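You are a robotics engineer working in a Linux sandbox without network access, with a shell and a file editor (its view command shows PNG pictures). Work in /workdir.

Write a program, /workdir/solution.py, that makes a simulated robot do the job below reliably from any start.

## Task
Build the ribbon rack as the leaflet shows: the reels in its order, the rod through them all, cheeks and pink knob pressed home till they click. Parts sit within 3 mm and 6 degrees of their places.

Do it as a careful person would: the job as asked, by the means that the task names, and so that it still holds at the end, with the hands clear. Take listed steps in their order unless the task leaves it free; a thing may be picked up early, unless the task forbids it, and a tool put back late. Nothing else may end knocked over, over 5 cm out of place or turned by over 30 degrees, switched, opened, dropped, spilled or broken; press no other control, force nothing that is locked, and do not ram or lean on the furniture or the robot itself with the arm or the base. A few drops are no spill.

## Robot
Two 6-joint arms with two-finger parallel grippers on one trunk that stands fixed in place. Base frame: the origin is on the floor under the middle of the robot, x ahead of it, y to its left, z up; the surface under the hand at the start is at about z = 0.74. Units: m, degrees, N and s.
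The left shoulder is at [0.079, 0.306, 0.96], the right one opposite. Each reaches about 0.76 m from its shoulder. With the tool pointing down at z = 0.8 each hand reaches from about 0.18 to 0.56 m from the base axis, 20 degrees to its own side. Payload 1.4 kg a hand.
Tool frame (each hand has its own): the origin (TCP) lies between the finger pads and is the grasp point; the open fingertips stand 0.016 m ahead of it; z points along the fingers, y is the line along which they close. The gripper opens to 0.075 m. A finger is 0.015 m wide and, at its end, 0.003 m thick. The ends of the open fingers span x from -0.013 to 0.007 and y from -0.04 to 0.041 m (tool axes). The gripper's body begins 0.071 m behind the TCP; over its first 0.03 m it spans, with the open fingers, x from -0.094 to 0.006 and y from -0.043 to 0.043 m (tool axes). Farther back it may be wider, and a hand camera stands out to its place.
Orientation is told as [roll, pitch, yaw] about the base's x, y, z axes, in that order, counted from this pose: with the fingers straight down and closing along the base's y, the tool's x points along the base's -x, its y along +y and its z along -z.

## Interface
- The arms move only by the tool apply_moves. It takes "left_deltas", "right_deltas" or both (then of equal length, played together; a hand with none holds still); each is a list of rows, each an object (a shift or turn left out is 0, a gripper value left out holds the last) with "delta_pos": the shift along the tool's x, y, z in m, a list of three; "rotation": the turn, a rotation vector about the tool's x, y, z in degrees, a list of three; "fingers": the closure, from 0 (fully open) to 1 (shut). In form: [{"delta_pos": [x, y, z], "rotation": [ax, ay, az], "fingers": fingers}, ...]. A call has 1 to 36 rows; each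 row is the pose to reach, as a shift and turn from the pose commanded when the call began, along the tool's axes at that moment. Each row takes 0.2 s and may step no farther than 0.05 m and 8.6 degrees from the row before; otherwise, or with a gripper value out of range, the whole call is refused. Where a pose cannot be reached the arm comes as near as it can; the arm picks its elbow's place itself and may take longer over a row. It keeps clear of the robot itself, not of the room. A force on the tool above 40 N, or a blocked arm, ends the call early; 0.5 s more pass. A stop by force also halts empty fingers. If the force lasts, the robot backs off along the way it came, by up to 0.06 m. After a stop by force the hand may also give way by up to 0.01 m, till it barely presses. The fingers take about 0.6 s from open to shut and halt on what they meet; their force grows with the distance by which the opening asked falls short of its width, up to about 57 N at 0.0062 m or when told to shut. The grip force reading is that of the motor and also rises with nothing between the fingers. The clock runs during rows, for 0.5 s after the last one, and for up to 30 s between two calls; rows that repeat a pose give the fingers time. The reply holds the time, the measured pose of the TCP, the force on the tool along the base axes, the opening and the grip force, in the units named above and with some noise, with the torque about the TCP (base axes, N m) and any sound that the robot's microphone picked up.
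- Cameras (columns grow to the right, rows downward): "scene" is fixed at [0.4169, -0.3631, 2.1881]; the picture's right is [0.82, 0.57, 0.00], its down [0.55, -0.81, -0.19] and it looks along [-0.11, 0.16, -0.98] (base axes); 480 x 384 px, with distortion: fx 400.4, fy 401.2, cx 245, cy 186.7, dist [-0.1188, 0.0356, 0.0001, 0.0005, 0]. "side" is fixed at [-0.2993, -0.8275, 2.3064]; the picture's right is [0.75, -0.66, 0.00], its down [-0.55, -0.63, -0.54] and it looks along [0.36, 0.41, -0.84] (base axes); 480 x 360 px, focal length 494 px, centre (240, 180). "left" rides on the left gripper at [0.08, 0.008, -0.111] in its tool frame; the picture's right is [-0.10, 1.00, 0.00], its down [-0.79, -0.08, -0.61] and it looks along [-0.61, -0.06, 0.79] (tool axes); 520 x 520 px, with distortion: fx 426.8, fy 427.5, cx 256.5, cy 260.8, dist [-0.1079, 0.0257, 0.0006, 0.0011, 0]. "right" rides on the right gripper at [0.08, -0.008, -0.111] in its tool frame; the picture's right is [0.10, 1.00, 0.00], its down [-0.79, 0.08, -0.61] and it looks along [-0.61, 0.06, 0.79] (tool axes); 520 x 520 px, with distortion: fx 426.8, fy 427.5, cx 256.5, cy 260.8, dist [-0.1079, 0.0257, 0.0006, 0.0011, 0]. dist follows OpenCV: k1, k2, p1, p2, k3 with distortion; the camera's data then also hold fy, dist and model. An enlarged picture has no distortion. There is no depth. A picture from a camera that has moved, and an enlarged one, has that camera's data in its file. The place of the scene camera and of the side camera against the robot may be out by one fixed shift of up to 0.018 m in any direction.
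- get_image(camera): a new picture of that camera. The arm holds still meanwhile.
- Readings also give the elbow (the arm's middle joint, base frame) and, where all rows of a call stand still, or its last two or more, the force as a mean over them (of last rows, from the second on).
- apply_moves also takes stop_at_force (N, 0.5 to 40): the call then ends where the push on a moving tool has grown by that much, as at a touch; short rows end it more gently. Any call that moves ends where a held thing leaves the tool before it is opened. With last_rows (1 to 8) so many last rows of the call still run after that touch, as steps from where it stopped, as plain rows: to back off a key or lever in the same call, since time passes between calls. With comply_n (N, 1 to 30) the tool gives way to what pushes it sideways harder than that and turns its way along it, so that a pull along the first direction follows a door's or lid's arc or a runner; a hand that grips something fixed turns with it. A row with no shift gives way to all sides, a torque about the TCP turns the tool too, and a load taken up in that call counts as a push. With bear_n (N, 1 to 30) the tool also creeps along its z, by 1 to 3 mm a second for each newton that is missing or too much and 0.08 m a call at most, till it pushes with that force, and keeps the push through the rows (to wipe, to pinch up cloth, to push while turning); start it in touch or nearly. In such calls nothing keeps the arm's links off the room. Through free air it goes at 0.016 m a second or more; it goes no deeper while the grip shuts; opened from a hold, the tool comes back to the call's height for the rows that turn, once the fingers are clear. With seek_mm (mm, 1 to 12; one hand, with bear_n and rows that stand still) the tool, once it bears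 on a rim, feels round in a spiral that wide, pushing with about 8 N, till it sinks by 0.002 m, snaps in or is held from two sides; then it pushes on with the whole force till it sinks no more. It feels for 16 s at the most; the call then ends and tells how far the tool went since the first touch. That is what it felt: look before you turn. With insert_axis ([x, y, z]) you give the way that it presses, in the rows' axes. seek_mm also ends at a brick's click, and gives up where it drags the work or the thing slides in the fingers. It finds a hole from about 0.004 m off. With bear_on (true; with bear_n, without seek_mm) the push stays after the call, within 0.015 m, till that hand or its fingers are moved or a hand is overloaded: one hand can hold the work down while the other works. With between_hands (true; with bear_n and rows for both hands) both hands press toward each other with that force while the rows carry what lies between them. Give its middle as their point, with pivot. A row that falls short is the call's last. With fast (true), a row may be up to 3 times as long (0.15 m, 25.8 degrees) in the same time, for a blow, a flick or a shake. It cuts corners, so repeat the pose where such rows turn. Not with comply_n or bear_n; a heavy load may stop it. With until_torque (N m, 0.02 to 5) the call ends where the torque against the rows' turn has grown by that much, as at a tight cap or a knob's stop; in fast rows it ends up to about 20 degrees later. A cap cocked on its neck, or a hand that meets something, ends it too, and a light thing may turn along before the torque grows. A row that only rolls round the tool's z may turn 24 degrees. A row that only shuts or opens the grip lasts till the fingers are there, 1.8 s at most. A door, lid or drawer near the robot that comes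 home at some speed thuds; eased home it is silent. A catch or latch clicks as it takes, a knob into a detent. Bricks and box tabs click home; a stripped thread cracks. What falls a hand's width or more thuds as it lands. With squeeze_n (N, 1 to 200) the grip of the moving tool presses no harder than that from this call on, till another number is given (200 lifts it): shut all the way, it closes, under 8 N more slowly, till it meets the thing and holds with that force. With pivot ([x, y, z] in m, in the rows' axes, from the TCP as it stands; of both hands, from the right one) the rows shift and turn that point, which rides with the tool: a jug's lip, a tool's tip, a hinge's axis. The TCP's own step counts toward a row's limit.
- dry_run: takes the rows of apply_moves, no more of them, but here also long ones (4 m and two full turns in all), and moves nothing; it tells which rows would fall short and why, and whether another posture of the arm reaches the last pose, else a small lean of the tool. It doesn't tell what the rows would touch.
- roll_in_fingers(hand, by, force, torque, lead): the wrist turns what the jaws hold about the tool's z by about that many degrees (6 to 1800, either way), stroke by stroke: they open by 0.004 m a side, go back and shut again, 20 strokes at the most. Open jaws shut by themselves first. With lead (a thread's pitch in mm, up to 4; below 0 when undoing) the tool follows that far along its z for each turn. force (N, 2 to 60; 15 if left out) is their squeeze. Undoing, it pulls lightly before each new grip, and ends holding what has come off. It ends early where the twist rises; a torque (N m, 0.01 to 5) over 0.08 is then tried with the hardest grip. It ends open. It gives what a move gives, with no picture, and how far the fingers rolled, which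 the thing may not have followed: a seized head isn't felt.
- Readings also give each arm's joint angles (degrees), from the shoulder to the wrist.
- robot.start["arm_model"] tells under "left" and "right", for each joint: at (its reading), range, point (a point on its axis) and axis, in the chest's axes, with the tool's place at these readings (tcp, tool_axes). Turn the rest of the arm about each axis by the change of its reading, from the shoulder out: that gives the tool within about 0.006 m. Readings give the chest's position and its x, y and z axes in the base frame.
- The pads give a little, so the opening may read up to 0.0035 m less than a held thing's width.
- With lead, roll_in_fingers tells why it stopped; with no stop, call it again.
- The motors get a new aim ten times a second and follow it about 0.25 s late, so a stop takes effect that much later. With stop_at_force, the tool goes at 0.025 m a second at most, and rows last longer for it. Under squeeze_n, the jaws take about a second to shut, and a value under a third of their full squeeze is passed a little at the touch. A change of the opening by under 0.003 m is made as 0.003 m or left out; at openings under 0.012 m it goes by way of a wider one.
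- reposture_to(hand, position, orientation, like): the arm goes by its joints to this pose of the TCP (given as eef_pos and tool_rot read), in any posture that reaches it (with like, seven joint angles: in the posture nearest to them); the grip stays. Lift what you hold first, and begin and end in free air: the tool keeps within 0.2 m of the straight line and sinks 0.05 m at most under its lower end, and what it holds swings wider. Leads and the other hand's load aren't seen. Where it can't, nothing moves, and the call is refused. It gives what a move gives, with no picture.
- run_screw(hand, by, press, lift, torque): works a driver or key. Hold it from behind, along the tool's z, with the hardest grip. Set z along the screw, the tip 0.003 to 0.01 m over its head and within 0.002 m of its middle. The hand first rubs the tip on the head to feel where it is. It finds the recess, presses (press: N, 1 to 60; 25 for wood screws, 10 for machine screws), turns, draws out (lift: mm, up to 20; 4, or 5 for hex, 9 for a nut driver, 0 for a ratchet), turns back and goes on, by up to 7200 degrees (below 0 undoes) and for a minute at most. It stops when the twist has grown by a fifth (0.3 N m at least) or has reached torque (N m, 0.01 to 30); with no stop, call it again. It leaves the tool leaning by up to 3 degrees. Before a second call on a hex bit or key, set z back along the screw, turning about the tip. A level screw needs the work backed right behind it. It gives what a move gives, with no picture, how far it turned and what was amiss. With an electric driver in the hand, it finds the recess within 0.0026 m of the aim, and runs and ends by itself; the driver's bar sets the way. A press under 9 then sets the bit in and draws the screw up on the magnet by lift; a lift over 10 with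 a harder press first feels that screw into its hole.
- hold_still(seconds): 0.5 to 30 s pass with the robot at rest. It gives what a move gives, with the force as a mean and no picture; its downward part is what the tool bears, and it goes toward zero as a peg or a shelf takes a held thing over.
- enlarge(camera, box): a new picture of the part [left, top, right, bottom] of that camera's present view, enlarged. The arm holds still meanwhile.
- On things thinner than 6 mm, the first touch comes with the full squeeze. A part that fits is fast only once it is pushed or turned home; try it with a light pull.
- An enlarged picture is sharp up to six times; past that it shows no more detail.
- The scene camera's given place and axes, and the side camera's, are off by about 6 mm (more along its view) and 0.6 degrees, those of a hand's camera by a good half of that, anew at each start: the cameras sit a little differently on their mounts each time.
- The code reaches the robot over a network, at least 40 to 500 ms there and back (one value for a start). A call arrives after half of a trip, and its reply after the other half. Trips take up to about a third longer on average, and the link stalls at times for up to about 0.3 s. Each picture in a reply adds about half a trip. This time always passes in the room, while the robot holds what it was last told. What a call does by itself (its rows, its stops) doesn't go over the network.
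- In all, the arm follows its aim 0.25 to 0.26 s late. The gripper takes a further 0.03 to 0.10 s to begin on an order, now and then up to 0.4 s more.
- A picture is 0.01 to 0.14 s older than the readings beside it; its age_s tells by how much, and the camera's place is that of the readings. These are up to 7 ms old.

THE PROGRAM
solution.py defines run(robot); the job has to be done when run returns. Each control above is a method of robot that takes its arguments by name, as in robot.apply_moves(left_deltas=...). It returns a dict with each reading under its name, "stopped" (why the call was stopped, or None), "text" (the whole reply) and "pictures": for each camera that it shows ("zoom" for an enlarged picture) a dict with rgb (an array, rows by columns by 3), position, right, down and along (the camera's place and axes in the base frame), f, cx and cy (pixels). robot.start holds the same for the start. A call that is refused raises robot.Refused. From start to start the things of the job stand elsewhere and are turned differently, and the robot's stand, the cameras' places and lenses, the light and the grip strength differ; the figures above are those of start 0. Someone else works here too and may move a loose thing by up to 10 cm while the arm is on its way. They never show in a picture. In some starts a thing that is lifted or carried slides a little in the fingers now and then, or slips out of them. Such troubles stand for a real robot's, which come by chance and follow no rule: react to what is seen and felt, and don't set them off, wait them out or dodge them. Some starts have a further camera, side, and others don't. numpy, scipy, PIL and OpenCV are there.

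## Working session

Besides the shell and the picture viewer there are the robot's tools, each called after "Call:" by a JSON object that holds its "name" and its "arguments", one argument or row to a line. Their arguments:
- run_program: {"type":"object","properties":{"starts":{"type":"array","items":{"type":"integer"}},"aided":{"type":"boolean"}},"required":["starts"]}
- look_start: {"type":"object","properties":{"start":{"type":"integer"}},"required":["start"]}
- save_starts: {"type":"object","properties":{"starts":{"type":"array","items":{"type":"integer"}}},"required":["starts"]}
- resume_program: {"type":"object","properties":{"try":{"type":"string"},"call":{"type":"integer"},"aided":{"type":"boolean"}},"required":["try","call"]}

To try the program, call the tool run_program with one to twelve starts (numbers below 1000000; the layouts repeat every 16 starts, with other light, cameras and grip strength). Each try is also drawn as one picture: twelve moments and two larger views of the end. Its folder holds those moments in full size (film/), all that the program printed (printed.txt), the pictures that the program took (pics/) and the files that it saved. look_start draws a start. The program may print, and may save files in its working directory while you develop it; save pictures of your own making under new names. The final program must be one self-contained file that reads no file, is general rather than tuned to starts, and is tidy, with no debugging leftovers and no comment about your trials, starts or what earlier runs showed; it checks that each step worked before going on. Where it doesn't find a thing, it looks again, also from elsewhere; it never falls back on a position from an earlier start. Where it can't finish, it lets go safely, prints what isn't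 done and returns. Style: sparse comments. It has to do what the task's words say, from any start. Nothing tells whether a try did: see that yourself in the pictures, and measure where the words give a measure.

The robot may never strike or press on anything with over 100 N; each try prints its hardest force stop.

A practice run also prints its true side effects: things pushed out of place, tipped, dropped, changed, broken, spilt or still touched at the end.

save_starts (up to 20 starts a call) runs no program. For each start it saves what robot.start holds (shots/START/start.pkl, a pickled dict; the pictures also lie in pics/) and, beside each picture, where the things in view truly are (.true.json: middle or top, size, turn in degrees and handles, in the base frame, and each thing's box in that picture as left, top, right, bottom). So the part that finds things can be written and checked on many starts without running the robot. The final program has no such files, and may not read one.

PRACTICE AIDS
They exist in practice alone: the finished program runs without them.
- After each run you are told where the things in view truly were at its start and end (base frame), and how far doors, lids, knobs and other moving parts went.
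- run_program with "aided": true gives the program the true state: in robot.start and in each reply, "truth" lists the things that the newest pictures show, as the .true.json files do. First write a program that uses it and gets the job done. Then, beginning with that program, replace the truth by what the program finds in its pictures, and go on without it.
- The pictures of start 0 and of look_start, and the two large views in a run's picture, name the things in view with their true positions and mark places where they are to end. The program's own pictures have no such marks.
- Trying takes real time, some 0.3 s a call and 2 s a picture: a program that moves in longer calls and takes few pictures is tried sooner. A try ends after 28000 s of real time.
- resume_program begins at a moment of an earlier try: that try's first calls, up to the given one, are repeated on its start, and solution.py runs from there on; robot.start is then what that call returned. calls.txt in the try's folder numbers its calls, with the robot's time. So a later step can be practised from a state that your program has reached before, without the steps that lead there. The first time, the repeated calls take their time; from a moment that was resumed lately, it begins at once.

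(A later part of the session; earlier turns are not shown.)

```bash
cd /workdir/runs/023_start5; grep -v '  lag' out.txt | tail -22 | cut -c1-260; python3 - <<'E'
import pickle,numpy as np
L=pickle.load(open('log.pkl','rb'))
for i in range(31,len(L)):
    n,k,r=L[i]
    if 'left_eef_pos' in r: print(i,n,r['left_eef_pos'],r['left_tool_rot'],r['left_joint angles'],r['left_contact_force'],r['stopped'],[l for l in r['text'].split('\n') if not l.startswith(('left_','right_','chest','time_s','taken')) and 'allow a' not in l])
E
```

```text
[35]       ~left: right cheek=0.67 moved [-0.2 -0.  -0.3  0.   0.   0. ] 0.1s
[35]       ~left: right cheek=0.71 moved [-0.8 -0.1 -1.6  0.2  1.1 -0.3] 0.1s
[35]       ~left: right cheek=0.70 moved [-0.8 -0.1 -1.7  0.2  1.  -0.3] 0.1s
[36]       ~right: base=0.77 moved [ 0.4  1.9 -1.   0.1 -0.   0.1] 0.3s
[36]       ~right: right cheek=0.58 moved [ 1.5  0.  -0.9  0.1 -1.   0.1] 0.1s
[36]       ~right: right cheek=0.61 moved [ 1.7  0.4 -1.7  0.1 -1.  -0.1] 0.2s
[36]       ~right: right cheek=0.60 moved [ 1.7  0.5 -1.7  0.1 -1.  -0.1] 0.2s
[38]   ! ["left hand out of reach, approached as far as the arm can: row 11 (row 11: the arm would meet the robot's body; short by 0.003 m and 0.0 degrees)"]
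[39] Traceback (most recent call last):
  File "solution.py", line 1603, in lead
    self.feed(load.hand, [(load.tool(offset), self.base.T[:3, :3] @ push) for offset, push in stages], step)
    ~~~~~~~~~^^^^^^^^^^^^^^^^^^^^^^^^^^^^^^^^^^^^^^^^^^^^^^^^^^^^^^^^^^^^^^^^^^^^^^^^^^^^^^^^^^^^^^^^^^^^^^^
  File "solution.py", line 956, in feed
    self.play({hand: hand.aims(path[1:]) + hand.give(np.array(forces[1:]))}, **options)
    ~~~~~~~~~^^^^^^^^^^^^^^^^^^^^^^^^^^^^^^^^^^^^^^^^^^^^^^^^^^^^^^^^^^^^^^^^^^^^^^^^^^
  File "solution.py", line 912, in play
    self.send({hand: hand.within_limits(aims[first:first + 36]) for hand, aims in rows.items()}, fingers)
    ~~~~~~~~~^^^^^^^^^^^^^^^^^^^^^^^^^^^^^^^^^^^^^^^^^^^^^^^^^^^^^^^^^^^^^^^^^^^^^^^^^^^^^^^^^^^^^^^^^^^^
  File "solution.py", line 926, in send
    raise Setback(reply['stopped'] or 'a pose was out of reach')
<run_path>.Setback: a pose was out of reach

31 apply_moves [0.3428, -0.1275, 0.8591] [0.3, -39.1, 0.1] [63.7, 45.4, 0.0, 72.0, 43.1, 124.6, 57.7] [-1.0, -0.6, 1.4] None []
32 apply_moves [0.3423, -0.1273, 0.8582] [0.4, -39.1, 0.0] [63.7, 45.5, 0.0, 72.1, 43.0, 124.6, 57.7] [-0.1, 1.6, 1.5] None []
34 apply_moves [0.3469, -0.1258, 0.835] [0.0, -39.3, 0.7] [63.2, 47.0, 0.0, 74.9, 38.2, 124.6, 57.6] [-0.2, -0.2, 1.7] None []
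37 apply_moves [0.3448, -0.1182, 0.8212] [-0.5, -38.3, 0.6] [62.6, 46.3, 0.0, 79.3, 34.3, 123.3, 57.0] [1.5, -7.5, 0.3] None []
38 apply_moves [0.3332, -0.1232, 0.817] [-1.8, -38.4, 1.0] [64.0, 45.8, 0.0, 81.4, 32.5, 123.4, 58.2] [4.4, -4.1, 1.2] None ["left hand out of reach, approached as far as the arm can: row 11 (row 11: the arm would meet the robot's body; short by 0.003 m and 0.0 degrees)"]
39 reposture_to [0.3344, -0.1212, 0.8167] [-1.3, -38.7, 1.0] [63.9, 45.8, 0.0, 81.5, 32.6, 123.8, 58.3] [-0.2, 1.1, -0.2] None []
```

```bash
cd /workdir; ls dev; wc -l dev/*.py; cat dev/mk.sh dev/o.sh
```

```text
arm.py
bench.py
cell.py
dbg.py
dims.py
e1.py
e10.py
e2.py
e3.py
e4.py
e5.py
e6.py
e7.py
e8.py
e9.py
ed.py
find.py
fing.json
fing.py
flex.py
fr.py
fr2.py
fr3.py
geo.py
job.py
kin.py
lib0.py
mk.sh
mod0.py
o.sh
o1.txt
o2.txt
obs_frame.pkl
obs_frame2.pkl
obs_reels.pkl
off.py
old
par.json
par.py
reach.py
rec.py
replay.py
res.py
room.py
see.py
shapes.py
t.py
t1.py
t10.py
t11.py
t12.py
t13.py
t14.py
t15.py
t16.py
t2.py
t20.py
t3.py
t4.py
t5.py
t6.py
t7.py
t8.py
t9.py
tools.py
world.py
   221 dev/arm.py
    38 dev/bench.py
   424 dev/cell.py
    64 dev/dbg.py
    40 dev/dims.py
    23 dev/e1.py
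    43 dev/e10.py
    30 dev/e2.py
    18 dev/e3.py
    18 dev/e4.py
    22 dev/e5.py
    38 dev/e6.py
    32 dev/e7.py
    44 dev/e8.py
    17 dev/e9.py
     9 dev/ed.py
   134 dev/find.py
    87 dev/fing.py
    26 dev/flex.py
    40 dev/fr.py
     8 dev/fr2.py
    27 dev/fr3.py
   139 dev/geo.py
   338 dev/job.py
    59 dev/kin.py
    39 dev/lib0.py
     7 dev/mod0.py
    38 dev/off.py
    79 dev/par.py
    27 dev/reach.py
    50 dev/rec.py
    15 dev/replay.py
    11 dev/res.py
   114 dev/room.py
   149 dev/see.py
    87 dev/shapes.py
     7 dev/t.py
    20 dev/t1.py
    13 dev/t10.py
     8 dev/t11.py
    13 dev/t12.py
     5 dev/t13.py
    22 dev/t14.py
     9 dev/t15.py
    21 dev/t16.py
    13 dev/t2.py
     7 dev/t20.py
    13 dev/t3.py
    15 dev/t4.py
    15 dev/t5.py
    26 dev/t6.py
     9 dev/t7.py
    26 dev/t8.py
    16 dev/t9.py
    52 dev/tools.py
   173 dev/world.py
  3038 total
#!/bin/bash
# mk.sh [extra files]: debug build; mk.sh final: clean build
cd /workdir/dev; F="geo.py shapes.py see.py kin.py world.py find.py arm.py room.py cell.py job.py"
if [ "$1" = final ]; then cat $F | grep -v '#dbg$' > ../solution.py; else cat $F dbg.py "$@" > ../solution.py; fi
python3 -m py_compile ../solution.py
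#!/bin/bash
# o.sh RUN [start]: short log
for d in /workdir/runs/$1_start${2:-*}; do echo "== $d"; grep -v -e '  ~' -e '  lag' -e candidate $d/out.txt | sed 's/ \+/ /g;s/\[ /[/g;s/-0\. /0. /g' | cut -c1-${W:-150}; done
```

```bash
cd /workdir/dev; cat job.py | head -520
```

```text
# ---------------------------------------------------------------- the job

DIVIDERS = [entry for k in (-1.5, -0.5, 0.5, 1.5) for entry in
            fan((0, k * PITCH, 29), (0, 180), 3, {11: abs(k) - 0.5}, range(-20, 50, 5))]
LEAD = 120  # mm by which the aim may lie beyond the tool in a push
SETBACKS = 20
SETBACKS = 5  #dbg


def tilted(point, about_x, about_y=0, about_z=0):
    return at(*point) @ spin(X, about_x) @ spin(Y, about_y) @ spin(Z, about_z) @ inv(at(*point))


class Load:
    """A held part on its way to its seat. Offsets are poses counted from the seat."""

    def __init__(self, base, hand, turn):
        self.base, self.hand, self.part, self.turn = base, hand, hand.held, turn

    def tool(self, offset):
        return self.base.T @ self.part.seat @ offset @ self.turn @ inv(self.part.local)

    def error(self, offset=pose()):
        """In mm and degrees."""
        return gap_of(self.part.seat @ offset, self.part.on(self.base) @ inv(self.turn)) / doubt(1, 1)


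class Job(Cell):
    def stations(self):
        """Free places to which the base can be drawn, its own first."""
        relief = self.relief(self.base, *self.base.children())
        free = relief.within & (relief.widen(9) < self.table.T[2, 3] + 2 * MM)
        foot = wire(self.base.solids[:1], 10)
        here = self.base.T
        goals = [flat(here[0, 3] + dx * MM, here[1, 3] + dy * MM, yaw * DEG, here[2, 3])
                 for dx in range(-175, 76, 25) for dy in range(-75, 76, 25) for yaw in (-30, -20, -10, -5, 0, 6, 12, 18)]
        return [here] + [goal for goal in goals if all(
            free[relief.index(apply(here @ nudge(gap_of(here, goal) * share), foot))].all() for share in (1, 0.75, 0.5))]

    def place_base(self, *stages):
        """Draws the base to where the hands best reach the parts of the first stage, and if it can be, of the next."""
        stations = self.stations()

        def costs(parts):
            total = np.zeros(len(stations))
            for part in parts:
                picks = {hand: np.minimum(self.holds(hand, part, part.T, [LIFT], self.relief(part))[0], 12) + part.kind.costs
                         for hand in self.hands_for(part)}
                total += [min((self.seat_costs(hand, part, station) + pick).min() for hand, pick in picks.items())
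                          for station in stations]
            return total

        now, later = (costs([part for part in parts if not part.fitted]) for parts in (stages + ([],))[:2])
        drawing = np.array([0] + [3 + miss(station, self.base.T) / 70 for station in stations[1:]])
        best = np.argmin(drawing + now + np.minimum(later, later.min() + 3))
        say('station', len(stations), now[0], later[0], '->', now[best], later[best], later.min(), self.base.T[:2, 3] * 1000, round(yaw_of(self.base.T) / DEG), stations[best][:2, 3] * 1000, round(yaw_of(stations[best]) / DEG))  #dbg
        if best:
            self.draw_base(stations[best])

    def draw_base(self, goal):
        shift, relief = inv(self.base.T) @ goal, self.relief()
        handles = Kind(DIVIDERS + [(cheek.seat @ hold, width, 3 + cost) for cheek in self.cheeks if cheek.fitted
                                   for hold, width, cost in fan((0, 0, 6), (0, 180), 9.8, {0: 0}, range(-20, 50, 5))])
        costs = {hand: handles.costs + rate(hand, self.base.T @ handles.grips, [LIFT], relief, [opened(handles.widths)])
                 + rate(hand, goal @ handles.grips, [LIFT]) for hand in self.hands}
        hand = min(costs, key=lambda hand: costs[hand].min())
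        k = costs[hand].argmin()
        say('handle', hand.name, costs[hand][k], tool_words(self.base.T @ handles.grips[k]))  #dbg
        if np.isinf(costs[hand][k]):
            return
        self.grasp(hand, self.base, handles.grips[k], handles.widths[k])
        hold, start = hand.on(self.base), self.base.T
        self.feed(hand, [(start @ shift @ hold, 0 * Z)], 8)
        moved = hand.T @ inv(hold)
        self.base.local = flat(moved[0, 3], moved[1, 3], yaw_of(moved))
        self.base.loosen(upright(4, 3))
        self.release(hand)
        self.look(hand, self.base)
        say('drawn', mmdeg(gap_of(start @ shift, self.base.T)))  #dbg

    def bring(self, part, offset):
        """Fetches a part and holds it at an offset from its seat."""
        hand = self.fetch(part)

        def plan():
            cost, turn = self.turned(hand, self.base.T @ part.seat, part.ways(self.base.T), part.kind.flips, self.relief())
            if np.isinf(cost):
                part.well_held = False
                raise Setback(f'the {part.name} cannot be set in its place in this grip')
            return Load(self.base, hand, turn)

        self.travel(hand, self.aloft(hand, plan().tool(offset)))
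        self.look(hand, self.base)
        if (part.support or 0) < FOUND:
            part.well_held = False
            raise Setback(f'the {part.name} does not sit in the fingers')
        return plan()

    def lead(self, load, stages, step):
        """Leads a load through stages of (offset, push along the base's axes)."""
        self.feed(load.hand, [(load.tool(offset), self.base.T[:3, :3] @ push) for offset, push in stages], step)

    def touched(self, hand):
        """Looks again after the held part has met the base."""
        self.base.loosen(upright(3, 1.5))
        hand.loosen(np.full(6, 0.2 * DEG))
        self.look(hand, self.base)

    def leave(self, hand, out=0):
        """Lets go of a part in its seat. Unless it has clicked, this looks whether it is there."""
        part = hand.held
        self.release(hand, self.base, part.seat @ at(y=out), SEATED)
        if not part.fitted:
            self.look(hand, part)
            error = gap_of(part.seat @ at(y=out), part.local) / doubt(1, 1)
            say('  left', error)  #dbg
            if np.linalg.norm(error[:3]) > 4 or np.hypot(error[3], error[5]) > 6:
                raise Setback(f'the {part.name} does not sit in its place')
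            part.fitted = True

    def press(self, part, pushes):
        """Pushes with growing force, given for each hand as a direction, till the part clicks."""
        aims = {hand: hand.aim for hand in pushes}
        for force, rock in ((8, 0), (12, 2), (15, -2), (18, 0), (21, 2), (24, -2)):
            if part.fitted:
                break
            plans = {}
            for hand, direction in pushes.items():
                give = hand.give(force * direction)
                give *= min(1, LEAD / miss(hand.chain.forward(hand.q + give), hand.chain.forward(hand.q)))
                rocked = hand.nearest(hand.T @ spin(Y, rock)) - hand.nearest(hand.T)
                plans[hand] = np.linspace(hand.aim, aims[hand] + give + rocked, 5)[1:]
            self.play(plans)
            say('  press', force, *[(hand.aim - hand.q) / DEG for hand in pushes])  #dbg

    def fit_cheek(self, cheek):
        out = np.sign(cheek.seat[1, 3])

        def corner(x, y, z, tilt=1):
            """The tenon goes in by one corner, is led against two walls of the slot and then set upright."""
            return at(x, out * y, 12 + z) @ tilted((13, -out * 4.9, -43), out * 5 * tilt, 5 * tilt)

        load = self.bring(cheek, corner(-3.5, 5, 40))
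        hand, watcher = load.hand, self.other(load.hand)
        yaws = yaw_of(self.base.T) / DEG - watcher.sign * np.array([75, 60, 45])
        self.track(self.behold(watcher, cheek.T[:3, 3] - 0.05 * Z, yaws, (40, 30, 50), 430, alone=False), self.base)
        for attempt in range(8):
            self.move(hand, load.tool(corner(-3.5, 4, 14)), 6)
            self.look(hand, self.base)
            view = self.zoom(watcher.camera, cheek.T[:3, 3] - 0.025 * Z, 70)
            self.track(view, self.base)
            self.refit(view, cheek, IN_HAND, 0.85)
            say('  hover', load.error(corner(-3.5, 4, 14)))  #dbg
            self.lead(load, [(corner(-3.5, 3, 4), (0, 0, 0)), (corner(-3.5, 3, -3), (0, 0, 0)),
                             (corner(-3.5, -1.5, -3.5), (0, -2.5 * out, -1)), (corner(2, -1, -4), (4.5, -out, -1)),
                             (corner(2, -0.5, -8), (4.5, 0, -1.5)), (corner(1, 0, -9, 0), (2, 0, -2)), (pose(), (0, 0, -3))], 1.5)
            say('  fed', load.error())  #dbg
            if load.error()[2] < 6.5:
                self.press(cheek, {hand: -Z})
            self.relax(hand)
            if cheek.fitted:
                return self.leave(hand)
            self.touched(hand)
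            say('  missed', load.error())  #dbg
            self.move(hand, raised(hand.T, 44 - load.error()[2]), 5, rest=0)
        raise Setback(f'the {cheek.name} does not click into its slot')

    def fit_reel(self, reel):
        """A reel goes down along its cheek, or aslant: one rim enters, is led to its wall, and the other follows."""
        def rim(side, y, z):
            return at(0, y, z) @ tilted((0, side * 15, -26), -side * 6)

        def along_cheek(side):
            return [(at(0, 3 * side, 24), (0, side, 0)), (at(0, 3 * side, 11), (0, side, 0))]

        free = (0, 0, 0)
        if reel is self.reels[0]:
            above, hover, ways = at(0, -9, 62), at(0, -6, 30), [along_cheek(1)]
        elif reel is self.reels[-1]:
            above, hover = rim(1, -2, 72), rim(1, -2, 60)
            ways = [[(rim(1, -2, 41), free), (rim(1, 3.5, 41), (0, 1, 0)), (at(0, 1.3, 31), free)], along_cheek(-1)]
        else:
            above, hover = rim(-1, -7, 62), rim(-1, -2, 30)
            ways = [[(rim(-1, 3.5, 24), free), (rim(-1, 3.5, 9), free), (rim(-1, -2, 9), (0, -2, 0))]]
        ways[-1] += [(at(z=5), free), (at(z=-1.5), (0, 0, -1))]
        load = self.bring(reel, above)
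        hand = load.hand
        for _ in range(5):
            self.move(hand, load.tool(above), 6, rest=0)
            self.move(hand, load.tool(hover), 5)
            self.look(hand, self.base)
            say('  hover', load.error(hover))  #dbg
            if load.error(hover)[2] < 8:
                for stages in ways:
                    self.lead(load, stages, 2)
                    say('  led', load.error())  #dbg
                    if load.error(stages[-1][0])[2] > 9:
                        break
            self.touched(hand)
            say('  fed', load.error())  #dbg
            if load.error()[2] < 6:
                return self.leave(hand)
            self.relax(hand)
            self.move(hand, raised(hand.T, max(5, -load.error(above)[2])), 6)
        reel.well_held = False
        raise Setback(f'the {reel.name} does not enter its bay')

    def fit_rod(self, rod):
        if not any(hand.held for hand in self.hands):
            self.inspect()
            if self.in_lane(apply(self.knob.T, self.knob.points)):
                self.take(self.knob, direct=False)
        load = self.bring(rod, at(0, 232, 12))
        hand, out, misses = load.hand, 222, 0
        while out > 6:
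            if out > 200:
                self.aim_at(load, at(0, 219, 0), (0, -216.5, 0))
            goal = next(stop for stop in (180, 145, 110, 75, 50, 12, -4) if stop < out - 10 or stop < 0)
            # In the reels' bores, which lie lower, the tip is best kept down; a stuck tip is tried all round.
            dip, swing = [(0, 0), (1, 0), (-1, 0), (0, 1), (0, -1)][misses % 5]
            slant = tilted((0, -15.5, 0), 1.2 * dip + 0.7 * (45 < goal < 180), 0, 1.2 * swing)
            before = self.base.T  #dbg
            self.move(hand, load.tool(slant @ at(y=goal)), 4)
            self.base.loosen(doubt((0, 5, 0), 0))
            self.touched(hand)
            out = load.error()[1]
            say('  fed', goal, load.error(), 'base', mmdeg(gap_of(before, self.base.T))[[0, 1, 5]])  #dbg
            if out > goal + 10:
                misses += 1
                if misses > 10:
                    rod.well_held = False
                    raise Setback('the rod does not go through')
                out += 14
                self.move(hand, load.tool(at(y=out)), 4)
        self.leave(hand, max(out, 0))

    def aim_at(self, load, offset, point):
        """Holds a load at an offset, till one of its points is well on the line of the rod."""
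        for _ in range(4):
            self.move(load.hand, load.tool(pose(0.008 * unit(load.part.entry) + 0.005 * Z) @ offset), 6, rest=0)
            self.move(load.hand, load.tool(offset), 3)
            self.look(load.hand, self.base)
            error = load.error(offset)
            error = error[:3] + np.cross(error[3:] * DEG, point)
            say('  aim', error, load.error(offset))  #dbg
            if np.hypot(error[0], error[2]) < 2.2:
                break

    def fit_knob(self, knob):
        """The left hand holds the rod's head against the push on the knob."""
        load = self.bring(knob, at(0, -42, 8))
        costs, spins = self.holds(self.left, self.rod, self.rod.T, [LIFT], self.relief(self.rod))
        costs += ROD.costs + ROD.seating
        _, k = cheapest(zip(costs, range(len(costs))), "the rod's head is out of reach")
        self.hold(self.left, self.rod, ROD.holds[spins[k], k], ROD.widths[k], alone=False)
        rod = Load(self.base, self.left, pose())
        self.lead(rod, [(at(y=-1), (0, -1, 0))], 2)
        self.touched(self.left)
        say('  rod', rod.error())  #dbg
        for _ in range(6):
            self.aim_at(load, at(y=-26), (0, 12, 0))
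            self.lead(load, [(at(y=1), (0, 1.5, 0))], 2.5)
            self.base.loosen(upright(3, 1))
            self.track(self.picture(self.right.camera), self.base)
            say('  fed', load.error(), rod.error())  #dbg
            if load.error()[1] - rod.error()[1] > -11:
                self.press(knob, {self.left: -self.base.T[:3, 1], self.right: self.base.T[:3, 1]})
            self.relax(*self.hands)
            if knob.fitted:
                self.leave(self.left)
                return self.leave(self.right)
        knob.well_held = False
        raise Setback('the knob does not click on')

    def inspect(self):
        """Looks whether all that was fitted still sits in its place."""
        view = self.from_above(self.base.T[:3, 3] + 0.05 * Z, 320)
        self.check(view, self.base)
        say('inspect', *[(part.support or 0) * 10 for part in self.parts if part.fitted])  #dbg
        for part in self.reels + [self.rod, self.knob]:
            if part.fitted and (part.support or 0) < FOUND:
                self.check(view, part)

    def free_hands(self):
        """Lets go of what is fitted, gone or not a part, and lifts anything else clear."""
        for hand in self.hands:
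            if hand.emptied():
                hand.held.lost, hand.held.fitted = True, False
                self.release(hand, self.table, hand.held.on(self.table), FALLEN)
            elif hand.held and hand.held.fitted:
                self.leave(hand)
            elif hand.shut and not hand.held:
                self.release(hand)
        for hand in self.hands:
            if hand.held:
                self.relax(hand)
                self.withdraw(hand)

    def build(self):
        """Finds out where everything is and goes on from there."""
        self.free_hands()
        self.survey()
        steps = {CHEEK: self.fit_cheek, REEL: self.fit_reel, ROD: self.fit_rod, KNOB: self.fit_knob}
        stages = self.cheeks, self.parts[2:]
        for k, parts in enumerate(stages):
            if not all(part.fitted for part in parts) and not any(hand.held for hand in self.hands):
                self.place_base(*stages[k:])
            for part in parts:
                if not part.fitted:
                    steps[part.kind](part)
        self.inspect()
        self.park(*self.hands)

    def give_up(self):
        with suppress(Setback):
            self.free_hands()
        for hand in self.hands:
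            with suppress(Setback):
                if hand.held:
                    self.lay(hand)
                self.park(hand)
        missing = [part.name for part in self.parts if part.lost or not part.fitted]
        print('Not fitted: ' + ', '.join(missing) if missing else 'All is fitted, but the last check could not be made.')


def run(robot):
    job = Job(robot)
    for job.setbacks in range(SETBACKS):
        try:
            job.build()
            print('The rack is built.')
            return
        except Setback as setback:
            print(f'Setback: {setback}')
            say('SETBACK', setback)  #dbg
    job.give_up()
```

```bash
cd /workdir/dev; cat cell.py
```

```text
# ---------------------------------------------------------------- the work place

LIFT = 0.07 * Z
CARRY = 0.085
# A held part mostly stays as it was in the fingers, but it may have slid.
IN_HAND = [doubt((0.5, 0.15, 0.5), (0.2, 0.6, 0.2))] + 2 * [doubt((6, 0.5, 6), (1, 12, 1))]
SEATED, LAID, FALLEN = round_part(1, 1.2), doubt((2.5, 2.5, 0.5), (0.2, 0.2, 3)), doubt(3, 4)


def raised(T, mm):
    return at(z=mm) @ T


def poised(tool, mm):
    """A tool pose drawn back upward, in the plane of the fingers."""
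    return pose(unit(Z - tool[:3, 1] * tool[2, 1]) * mm * MM) @ tool


def miss(goal, T):
    return np.linalg.norm(goal[:3, 3] - T[:3, 3]) / MM


def cheapest(options, otherwise):
    """The best of some (cost, ...), if any is possible."""
    options = [option for option in options if np.isfinite(option[0])]
    if not options:
        raise Setback(otherwise)
    return min(options, key=lambda option: option[0])


class Part(Thing):
    """seat is the part's place on the base, and entry the way from there to where it is set on, in mm."""

    def __init__(self, name, solids, parent, local, errors, kind, seat, entry=(0, 0, 0)):
        super().__init__(parent.world, name, solids, parent, local, errors)
        self.kind, self.seat, self.entry = kind, seat, np.array(entry) * MM
        self.points, self.skin = wire(solids, 8), skin(solids, self.world.random)
        self.middle = self.skin[0].mean(0)
        self.fitted = self.lost = self.well_held = False

    def ways(self, base):
        """Where the hand must be able to go from the seat. A cheek is tilted outward on its way in."""
        outward = [0.03 * np.sign(self.seat[1, 3]) * base[:3, 1]] * (self.kind is CHEEK)
        return [LIFT + base[:3, :3] @ self.entry] + outward

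    def pivot(self):
        return pose() if isinstance(self.parent, Hand) else pose(self.local[:3, 3])


class Cell(Rig):
    def __init__(self, robot):
        super().__init__(robot)
        world, away = self.world, flat(5, 0, 0)
        self.table = world.table
        self.base = Thing(world, 'base', base_solids(), self.table, away)
        frame = Thing(world, 'frame board', frame_board_solids(), self.table, away)
        reels = Thing(world, 'reel board', reel_board_solids(), self.table, away)
        self.stands = [self.base, frame, reels]
        self.cheeks = [Part(name + ' cheek', cheek_solids(), frame, at(60, side * 50, 53.3), doubt(0.5, 1), CHEEK,
                            at(0, side * SLOT_Y, AXIS_Z)) for name, side in (('right', -1), ('left', 1))]
        self.reels = [Part(colour + ' reel', reel_solids(colour), reels, at(*CRADLES[colour], 35), round_part(0.6, 1), REEL,
                           at(0, (2 - k) * PITCH, 47.8)) for k, colour in enumerate(ORDER)]
        self.rod = Part('rod', rod_solids(), frame, at(-90, 106.5, 34), round_part((0.7, 2, 0.5), 0.3), ROD,
                        at(0, 104.5, AXIS_Z), (0, 228, 0))
        self.knob = Part('knob', knob_solids(), frame, at(-12, -60, 24), round_part(1, 1), KNOB,
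                         at(0, -107, AXIS_Z), (0, -35, 0))
        self.parts = self.cheeks + self.reels + [self.rod, self.knob]
        self.outline = np.zeros((0, 2))
        self.setbacks = 0

    def other(self, hand):
        return self.right if hand is self.left else self.left

    # Going about

    def relief(self, *without):
        things = [t for t in self.stands + [p for p in self.parts if not p.lost] if t.parent not in self.hands]
        return Relief(self.table.T[2, 3], [t for t in things if t not in without], self.outline)

    def aloft(self, hand, tool):
        """The tool pose raised till the hand and its load pass over everything."""
        points = hand_points(float(OPENING))
        if hand.held:
            points = np.vstack([points, apply(hand.held.local, hand.held.points)])
        return pose(Z * max(0, self.table.T[2, 3] + CARRY - apply(tool, points)[:, 2].min())) @ tool

    def journey(self, hand, goal):
        """A joint path up, across at a safe height, and down to the goal."""
        path = hand.line(hand.q, self.aloft(hand, hand.T), 16)
        end = hand.nearest(self.aloft(hand, goal))
        count = int(max(np.abs(end - path[-1]).max() / (6 * DEG), miss(goal, hand.T) / 30)) + 1
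        for q in np.linspace(path[-1], end, count + 1)[1:]:
            path.append(hand.nearest(self.aloft(hand, hand.chain.forward(q + hand.offset))))
        return path + hand.line(path[-1], goal, 12)

    def park(self, *hands):
        goals = {hand: pose((0.25, hand.sign * 0.55, 0.95)) @ grip(hand.sign * 30) for hand in hands}
        paths = {hand: self.journey(hand, goal) for hand, goal in goals.items() if miss(goal, hand.T) > 40}
        if paths:
            self.follow(paths, rest=2)

    def travel(self, hand, goal, alone=True, **options):
        if alone:
            self.park(self.other(hand))
        self.follow({hand: self.journey(hand, goal)}, **options)

    def behold(self, hand, point, yaws, leans, reach, alone=True):
        """Takes a hand to where its camera has a point in the free part of its picture, reach mm off."""
        back = pose(-hand.mount[:3, 3] - reach * MM * unit([-0.36, 0, 1]))
        tools = np.array([pose(point) @ grip(yaw, lean) @ back for lean in leans for yaw in yaws])
        strain = hand.strain(tools)
        if np.isfinite(strain.min()):
            self.travel(hand, tools[strain.argmin()], alone)
        return self.picture(hand.camera)

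    # Looking

    def zoom(self, camera, centre, radius):
        view, seen = camera.overview, apply(inv(camera.T), centre)
        half = min(radius * MM * view.f[0] / abs(seen[2]), view.height / 2 - 1) * np.array([view.width / view.height, 1])
        middle = np.clip(view.project(seen), half, np.array([view.width, view.height]) - half)
        return self.picture(camera, np.r_[middle - half, middle + half])

    def track(self, view, thing):
        """Tracks a thing together with what it lies on and what lies on that. Returns its support."""
        stand = thing.parent if thing.parent in self.stands else thing
        self.world.track(view, [stand] + [part for part in stand.children() if not part.lost])
        return thing.support or 0

    def refit(self, view, thing, doubts, enough):
        """Tracks a thing under growing doubts till its support is enough. A later fit must be clearly better."""
        start = kept = self.world.state()
        best = -1
        for errors in doubts:
            self.world.restore(start)
            thing.loosen(errors)
            if self.track(view, thing) > best + 0.06:
                best, kept = thing.support or 0, self.world.state()
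            if best > enough:
                break
        self.world.restore(kept)
        return best > FOUND

    def check(self, view, thing):
        if not self.refit(view, thing, [np.zeros(6), 4 * thing.slack], 0.65):
            thing.lost = True
            raise Setback(f'the {thing.name} is not where it was')

    def look(self, hand, thing):
        """Checks and corrects a thing with a hand's camera, and sees how the hand's load sits in the fingers."""
        view = self.picture(hand.camera)
        self.check(view, thing)
        if hand.held:
            self.refit(view, hand.held, IN_HAND, 0.85)
        return view

    def pin(self, thing, camera, local, errors):
        """Sets a thing on the table where a camera saw it, so that it shares that camera's error."""
        thing.put(self.table, local, upright(3, 1))
        thing.loosen(upright(300, 30))
        G = thing.motion_on(camera)[[0, 1, 5]] / errors[[0, 1, 5], None]
        self.world.update(G.T @ G, np.zeros(G.shape[1]))

    def from_above(self, point, reach):
        """A picture of a point by the camera of a free hand on that side."""
        hand = min(self.hands, key=lambda hand: bool(hand.held) - hand.sign * point[1])
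        heading = np.degrees(np.arctan2(*(point - hand.chain.pillar)[1::-1]))
        return self.behold(hand, point, heading + np.array([0, 40, -40, 80, -80]), (0, -10, 15, 30, 45), reach)

    def outlooks(self):
        for camera in self.fixed:
            yield self.picture(camera)
        for y in (0, 0.3, -0.3):
            yield self.from_above(np.array([0.47, y, TABLE_Z]), 420)

    def locate(self, stand):
        for view in self.outlooks():
            place, score = likely_place(view, stand, np.arange(-60, 61, 6))
            say('candidate', stand.name, round(score * 100), place[:2, 3] * 1000, round(yaw_of(place) / DEG))  #dbg
            if score > 0.5:
                self.pin(stand, view.camera, place, upright(5, 3))
                self.track(view, stand)
                if self.track(self.zoom(view.camera, stand.T[:3, 3], 190), stand) > FOUND:
                    self.outline = np.vstack([self.outline, apply(stand.T, stand.solids[0].points)[:, :2]])
                    return
        raise Setback(f'the {stand.name} is nowhere to be seen')

    def traces(self, part, relief):
        """Places where a lost part may be, with the clues to them: where it was, then wherever its colours show."""
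        was = apply(part.T, part.middle)
        yield np.r_[was[:2], relief.top[relief.index(was)]], []
        tiles = [np.array([x, y, TABLE_Z]) for x in (0.36, 0.6) for y in np.arange(-0.6, 0.61, 0.24)]
        for camera in self.fixed + [None]:
            for tile in sorted(tiles, key=lambda tile: np.linalg.norm(tile - was)):
                if camera:
                    self.park(*self.hands)
                clues = [Clues(self.zoom(camera, tile, 190) if camera else self.from_above(tile, 400), part, relief)]
                place, score = resting_pose(part, clues, relief, clues[0].spots(4000))
                say('seek', part.name, tile[:2] * 1000, round(100 * score), place[:3, 3] * 1000, place[:3, 1] * 10);show_clues(clues, place)  #dbg
                if score > 0.15:
                    yield apply(place, part.middle), clues

    def seek(self, part):
        """Finds a lost part again and makes sure of it with a hand's camera."""
        relief, last = self.relief(), (part.parent, part.local, part.slack)
        for point, clues in self.traces(part, relief):
            view = self.from_above(point, 340 if part is self.rod else 260)
            self.track(view, min(self.stands, key=lambda stand: miss(pose(point), stand.T)))
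            close = Clues(view, part, relief)
            spots = np.vstack([close.spots(2000), point + self.world.random.normal(size=(2000, 3)) * 0.01])
            place, score = resting_pose(part, clues + [close], relief, spots)
            say('  close', round(100 * score), place[:3, 3] * 1000, place[:3, 1] * 10);show_clues([close], place)  #dbg
            part.lost = False
            for parent, local, errors in (last, (self.table, inv(self.table.T) @ place, FALLEN)):
                part.put(parent, local, errors)
                if self.track(view, part) > 0.6 and close.score(part.T[None])[0] > 0.6 * score and self.rests(part, relief):
                    say('  found', parent.name, part.T[:3, 3] * 1000, part.T[:3, 1] * 10)  #dbg
                    part.fitted = part.fitted and parent is self.base
                    return
            part.put(*last)
            part.lost = True
        raise Setback(f'the {part.name} is nowhere to be seen')

    def rests(self, part, relief):
        points = apply(part.T, part.points)
        return (points[:, 2] - relief.top[relief.index(points)]).min() < 8 * MM

    def tell_ends(self, view, knob):
        """The knob's outline is alike both ways round; its hole shows as a dark middle."""
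        eye = unit(view.camera.on(knob)[:3, 3])
        if abs(eye[1]) > 0.3:
            middle, rim = (view.colours(view.project(apply(knob.on(view.camera), MM * np.array(
                lathe([(12 * np.sign(eye[1]), radius)]))))).mean() for radius in (2, 8))
            say('  ends', eye[1] * 10, middle / rim * 10)  #dbg
            if (middle < 0.86 * rim) != (eye[1] > 0):
                knob.local = knob.local @ spin(Z, 180)
                raise Setback('the knob lies the other way round')

    def survey(self):
        self.park(*self.hands)
        for stand in self.stands:
            self.locate(stand)
        for hand in self.hands:
            if not hand.held:
                self.world.track(self.picture(hand.camera), [hand])
        for part in self.parts:
            if part.lost and part.parent not in self.hands:
                self.seek(part)

    # Choosing grips

    def holds(self, hand, part, place, ways, relief=None, taking=True):
        """For each of the part's grips: the cost of holding it so at a place, and the best spin for that."""
        widths = part.kind.widths
        cost = rate(hand, place @ part.kind.holds, ways, relief, [opened(widths)] + [widths + 3] * taking)
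        return cost.min(0), cost.argmin(0)

    def seat_costs(self, hand, part, base, relief=None):
        return part.kind.seating + np.min([self.holds(hand, part, base @ part.seat @ flip, part.ways(base), relief, False)[0] + extra
                                           for flip, extra in part.kind.flips], 0)

    def turned(self, hand, place, ways, flips, relief):
        """The cost of setting the held part at a place, and the turn that leaves it the same there and suits the hand."""
        part = hand.held
        turns = np.array([flip @ turn for flip, _ in flips for turn in part.kind.spins])
        cost = rate(hand, place @ turns @ inv(part.local), ways, relief, [opened(round(hand.gap))])
        cost += np.repeat([extra for _, extra in flips], len(part.kind.spins))
        return cost.min(), turns[cost.argmin()]

    def in_lane(self, points):
        """Whether points lie where the rod and the knob are led in."""
        x, y, _ = apply(inv(self.base.T), points).T / MM
        return ((np.abs(x) < 40) & (y > -190)).any()

    def spots(self, part, relief):
        """Some poses in which the part could be laid on a free, flat top."""
        random, spots = np.random.default_rng(self.setbacks), []
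        high, low = relief.widen(12), -relief.widen(12, -relief.top)
        level = relief.within & (high - low < 1 * MM) & (high < self.table.T[2, 3] + 0.012)
        for x, y in random.uniform(self.outline.min(0), self.outline.max(0), (20000, 2)):
            rest, yaw = part.kind.rests[random.integers(len(part.kind.rests))], random.uniform(-np.pi, np.pi)
            index = relief.index(np.array([x, y]))
            if level[index] and len(spots) < 500:
                spot = flat(x, y, yaw, relief.top[index]) @ rest
                points = apply(spot, part.points)
                if level[relief.index(points)].all() and not (part is self.knob and self.in_lane(points)):
                    spots.append(spot)
        return spots

    def onward(self, part, spot, there, relief=None):
        """Each hand's grip costs at a spot, and the least cost of going on from there to the seat."""
        middle = {hand: self.holds(hand, part, spot, [LIFT], relief)[0] + part.kind.costs for hand in self.hands}
        return middle, min(min((middle[hand] + there[hand]).min(), 30 + middle[hand].min()) for hand in there)

    def route(self, part, direct=True):
        """The hand, hold and width with which to take a part, and whether that grip can seat it."""
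        kind, relief = part.kind, self.relief(part)
        here = {hand: self.holds(hand, part, part.T, [LIFT], relief) for hand in self.hands}
        there = {hand: self.seat_costs(hand, part, self.base.T, relief) + kind.costs for hand in self.hands_for(part)}

        def best(onward):
            costs = {hand: here[hand][0] + cost for hand, cost in onward.items()}
            hand = min(costs, key=lambda hand: costs[hand].min())
            k = costs[hand].argmin()
            return costs[hand][k], hand, kind.holds[here[hand][1][k], k], kind.widths[k]

        def by_way_of(spot, relief=None):
            middle, rest = self.onward(part, spot, there, relief)
            cost, *choice = best(middle)
            return cost + rest + 4 + miss(spot, part.T) / 300, *choice, False

        options = [(*best(there), True)] if direct else []
        if not direct or options[0][0] > 12:
            spots = sorted(self.spots(part, relief), key=lambda spot: by_way_of(spot)[0])
            options += [by_way_of(spot, relief) for spot in spots[:25]]
        cost, *choice = cheapest(options, f'no hand can take the {part.name}')
        say('route', part.name, round(options[0][0], 1), round(cost, 1), choice[0].name, tool_words(part.T @ choice[1]), choice[2], choice[3])  #dbg
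        return choice

    def hands_for(self, part):
        return {self.rod: [self.left], self.knob: [self.right]}.get(part, self.hands)

    # Taking and laying

    def grasp(self, hand, thing, hold, width, alone=True):
        self.travel(hand, poised(thing.T @ hold, 65), alone, gap=opened(width))
        view = self.look(hand, thing)
        if thing is self.knob:
            self.tell_ends(view, thing)
        for _ in range(3):
            self.move(hand, poised(thing.T @ hold, 32), 10)
            self.look(hand, thing)
            self.move(hand, thing.T @ hold, 6)
            say('  reach', mmdeg(gap_of(thing.T @ hold, hand.T)))  #dbg
            if miss(thing.T @ hold, hand.T) < 3.5:
                break
        hand.shut = True
        self.set_gap(hand, 0)
        say('grasped', thing.name, hand.gap, mmdeg(gap_of(thing.T @ hold, hand.T)))  #dbg
        if abs(hand.gap - width + 1) > 3.5:
            thing.lost = True
            raise Setback(f'the fingers missed the {thing.name}')

    def hold(self, hand, part, hold, width, alone=True):
        self.grasp(hand, part, hold, width, alone)
        if part.parent is not self.table:
            part.parent.loosen(upright(1.5, 0.7))
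        local = part.on(hand)
        local[1, 3] = inv(hold)[1, 3]
        part.put(hand, local, doubt((1, 0.4, 1), 1))
        hand.held = part

    def withdraw(self, hand):
        """Lifts the held part clear, after drawing it out of the rack if it sticks in it."""
        part = hand.held
        if part.entry.any():
            offset = part.on(self.base)[:3, 3] - part.seat[:3, 3]
            share = offset @ part.entry / (part.entry @ part.entry)
            if -0.2 < share < 1 and np.hypot(offset[0], offset[2]) < 0.015 and part.on(self.base)[1, 1] > 0.95:
                self.move(hand, pose(part.T[:3, :3] @ part.entry * (1 - share)) @ hand.T, 5)
        self.move(hand, raised(hand.T, 18), 5, rest=0)

    def take(self, part, direct=True):
        hand, hold, width, part.well_held = self.route(part, direct)
        self.hold(hand, part, hold, width)
        part.fitted = False
        self.withdraw(hand)

    def release(self, hand, *place):
        """Opens the fingers and draws them away; place is the (parent, pose, errors) in which their load is left."""
        part, hand.held = hand.held, None
        if part:
            part.put(*place)
        self.relax(hand)
        self.set_gap(hand, opened(hand.gap - 4))
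        hand.shut = False
        hand.loosen(np.full(6, 0.2 * DEG))
        self.move(hand, poised(hand.T, 40), 8)

    def lay(self, hand):
        """Lays the held part down so that it can be taken on to its seat."""
        part, relief = hand.held, self.relief()
        there = {hand: self.seat_costs(hand, part, self.base.T, relief) + part.kind.costs for hand in self.hands_for(part)}

        def by_way_of(spot, relief=None, drop=0):
            cost, turn = self.turned(hand, raised(spot, drop), [LIFT], part.kind.flips[:1], relief)
            if np.isfinite(cost):
                cost += min(self.onward(part, spot, there, relief)[1], 60) + miss(spot, part.T) / 300 + drop
            return cost, spot @ turn

        spots = sorted(self.spots(part, relief), key=lambda spot: by_way_of(spot)[0])
        cost, spot = cheapest([by_way_of(spot, relief, drop) for spot in spots[:40] for drop in (2, 7, 15)],
                              f'there is no place to lay the {part.name}')
        say('lay', part.name, round(cost, 1), spot[:3, 3] * 1000, spot[:3, 1] * 10, tool_words(spot @ inv(part.local)))  #dbg
        below = min(self.stands, key=lambda stand: miss(spot, stand.T))
        spot = inv(below.T) @ spot

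        def tool(height):
            return raised(below.T @ spot @ inv(part.local), height)

        self.travel(hand, tool(30))
        view = self.picture(hand.camera)
        self.track(view, below)
        self.refit(view, part, IN_HAND, 0.85)
        self.move(hand, tool(8), 6, rest=0)
        self.feed(hand, [(tool(-4), 0 * Z)], 2)
        laid = inv(self.table.T) @ below.T @ spot
        laid[:2, 3] = part.on(self.table)[:2, 3]
        self.release(hand, self.table, laid, LAID)
        self.look(hand, part)
        say('laid', part.name, mmdeg(gap_of(below.T @ spot, part.T)))  #dbg

    def fetch(self, part):
        """Gets a part into a hand, in a grip that can seat it."""
        for _ in range(5):
            for hand in self.hands:
                if hand.held is part and part.well_held:
                    return hand
                if hand.held:
                    self.lay(hand)
            self.take(part)
        raise Setback(f'no grip on the {part.name} suits its place')
```

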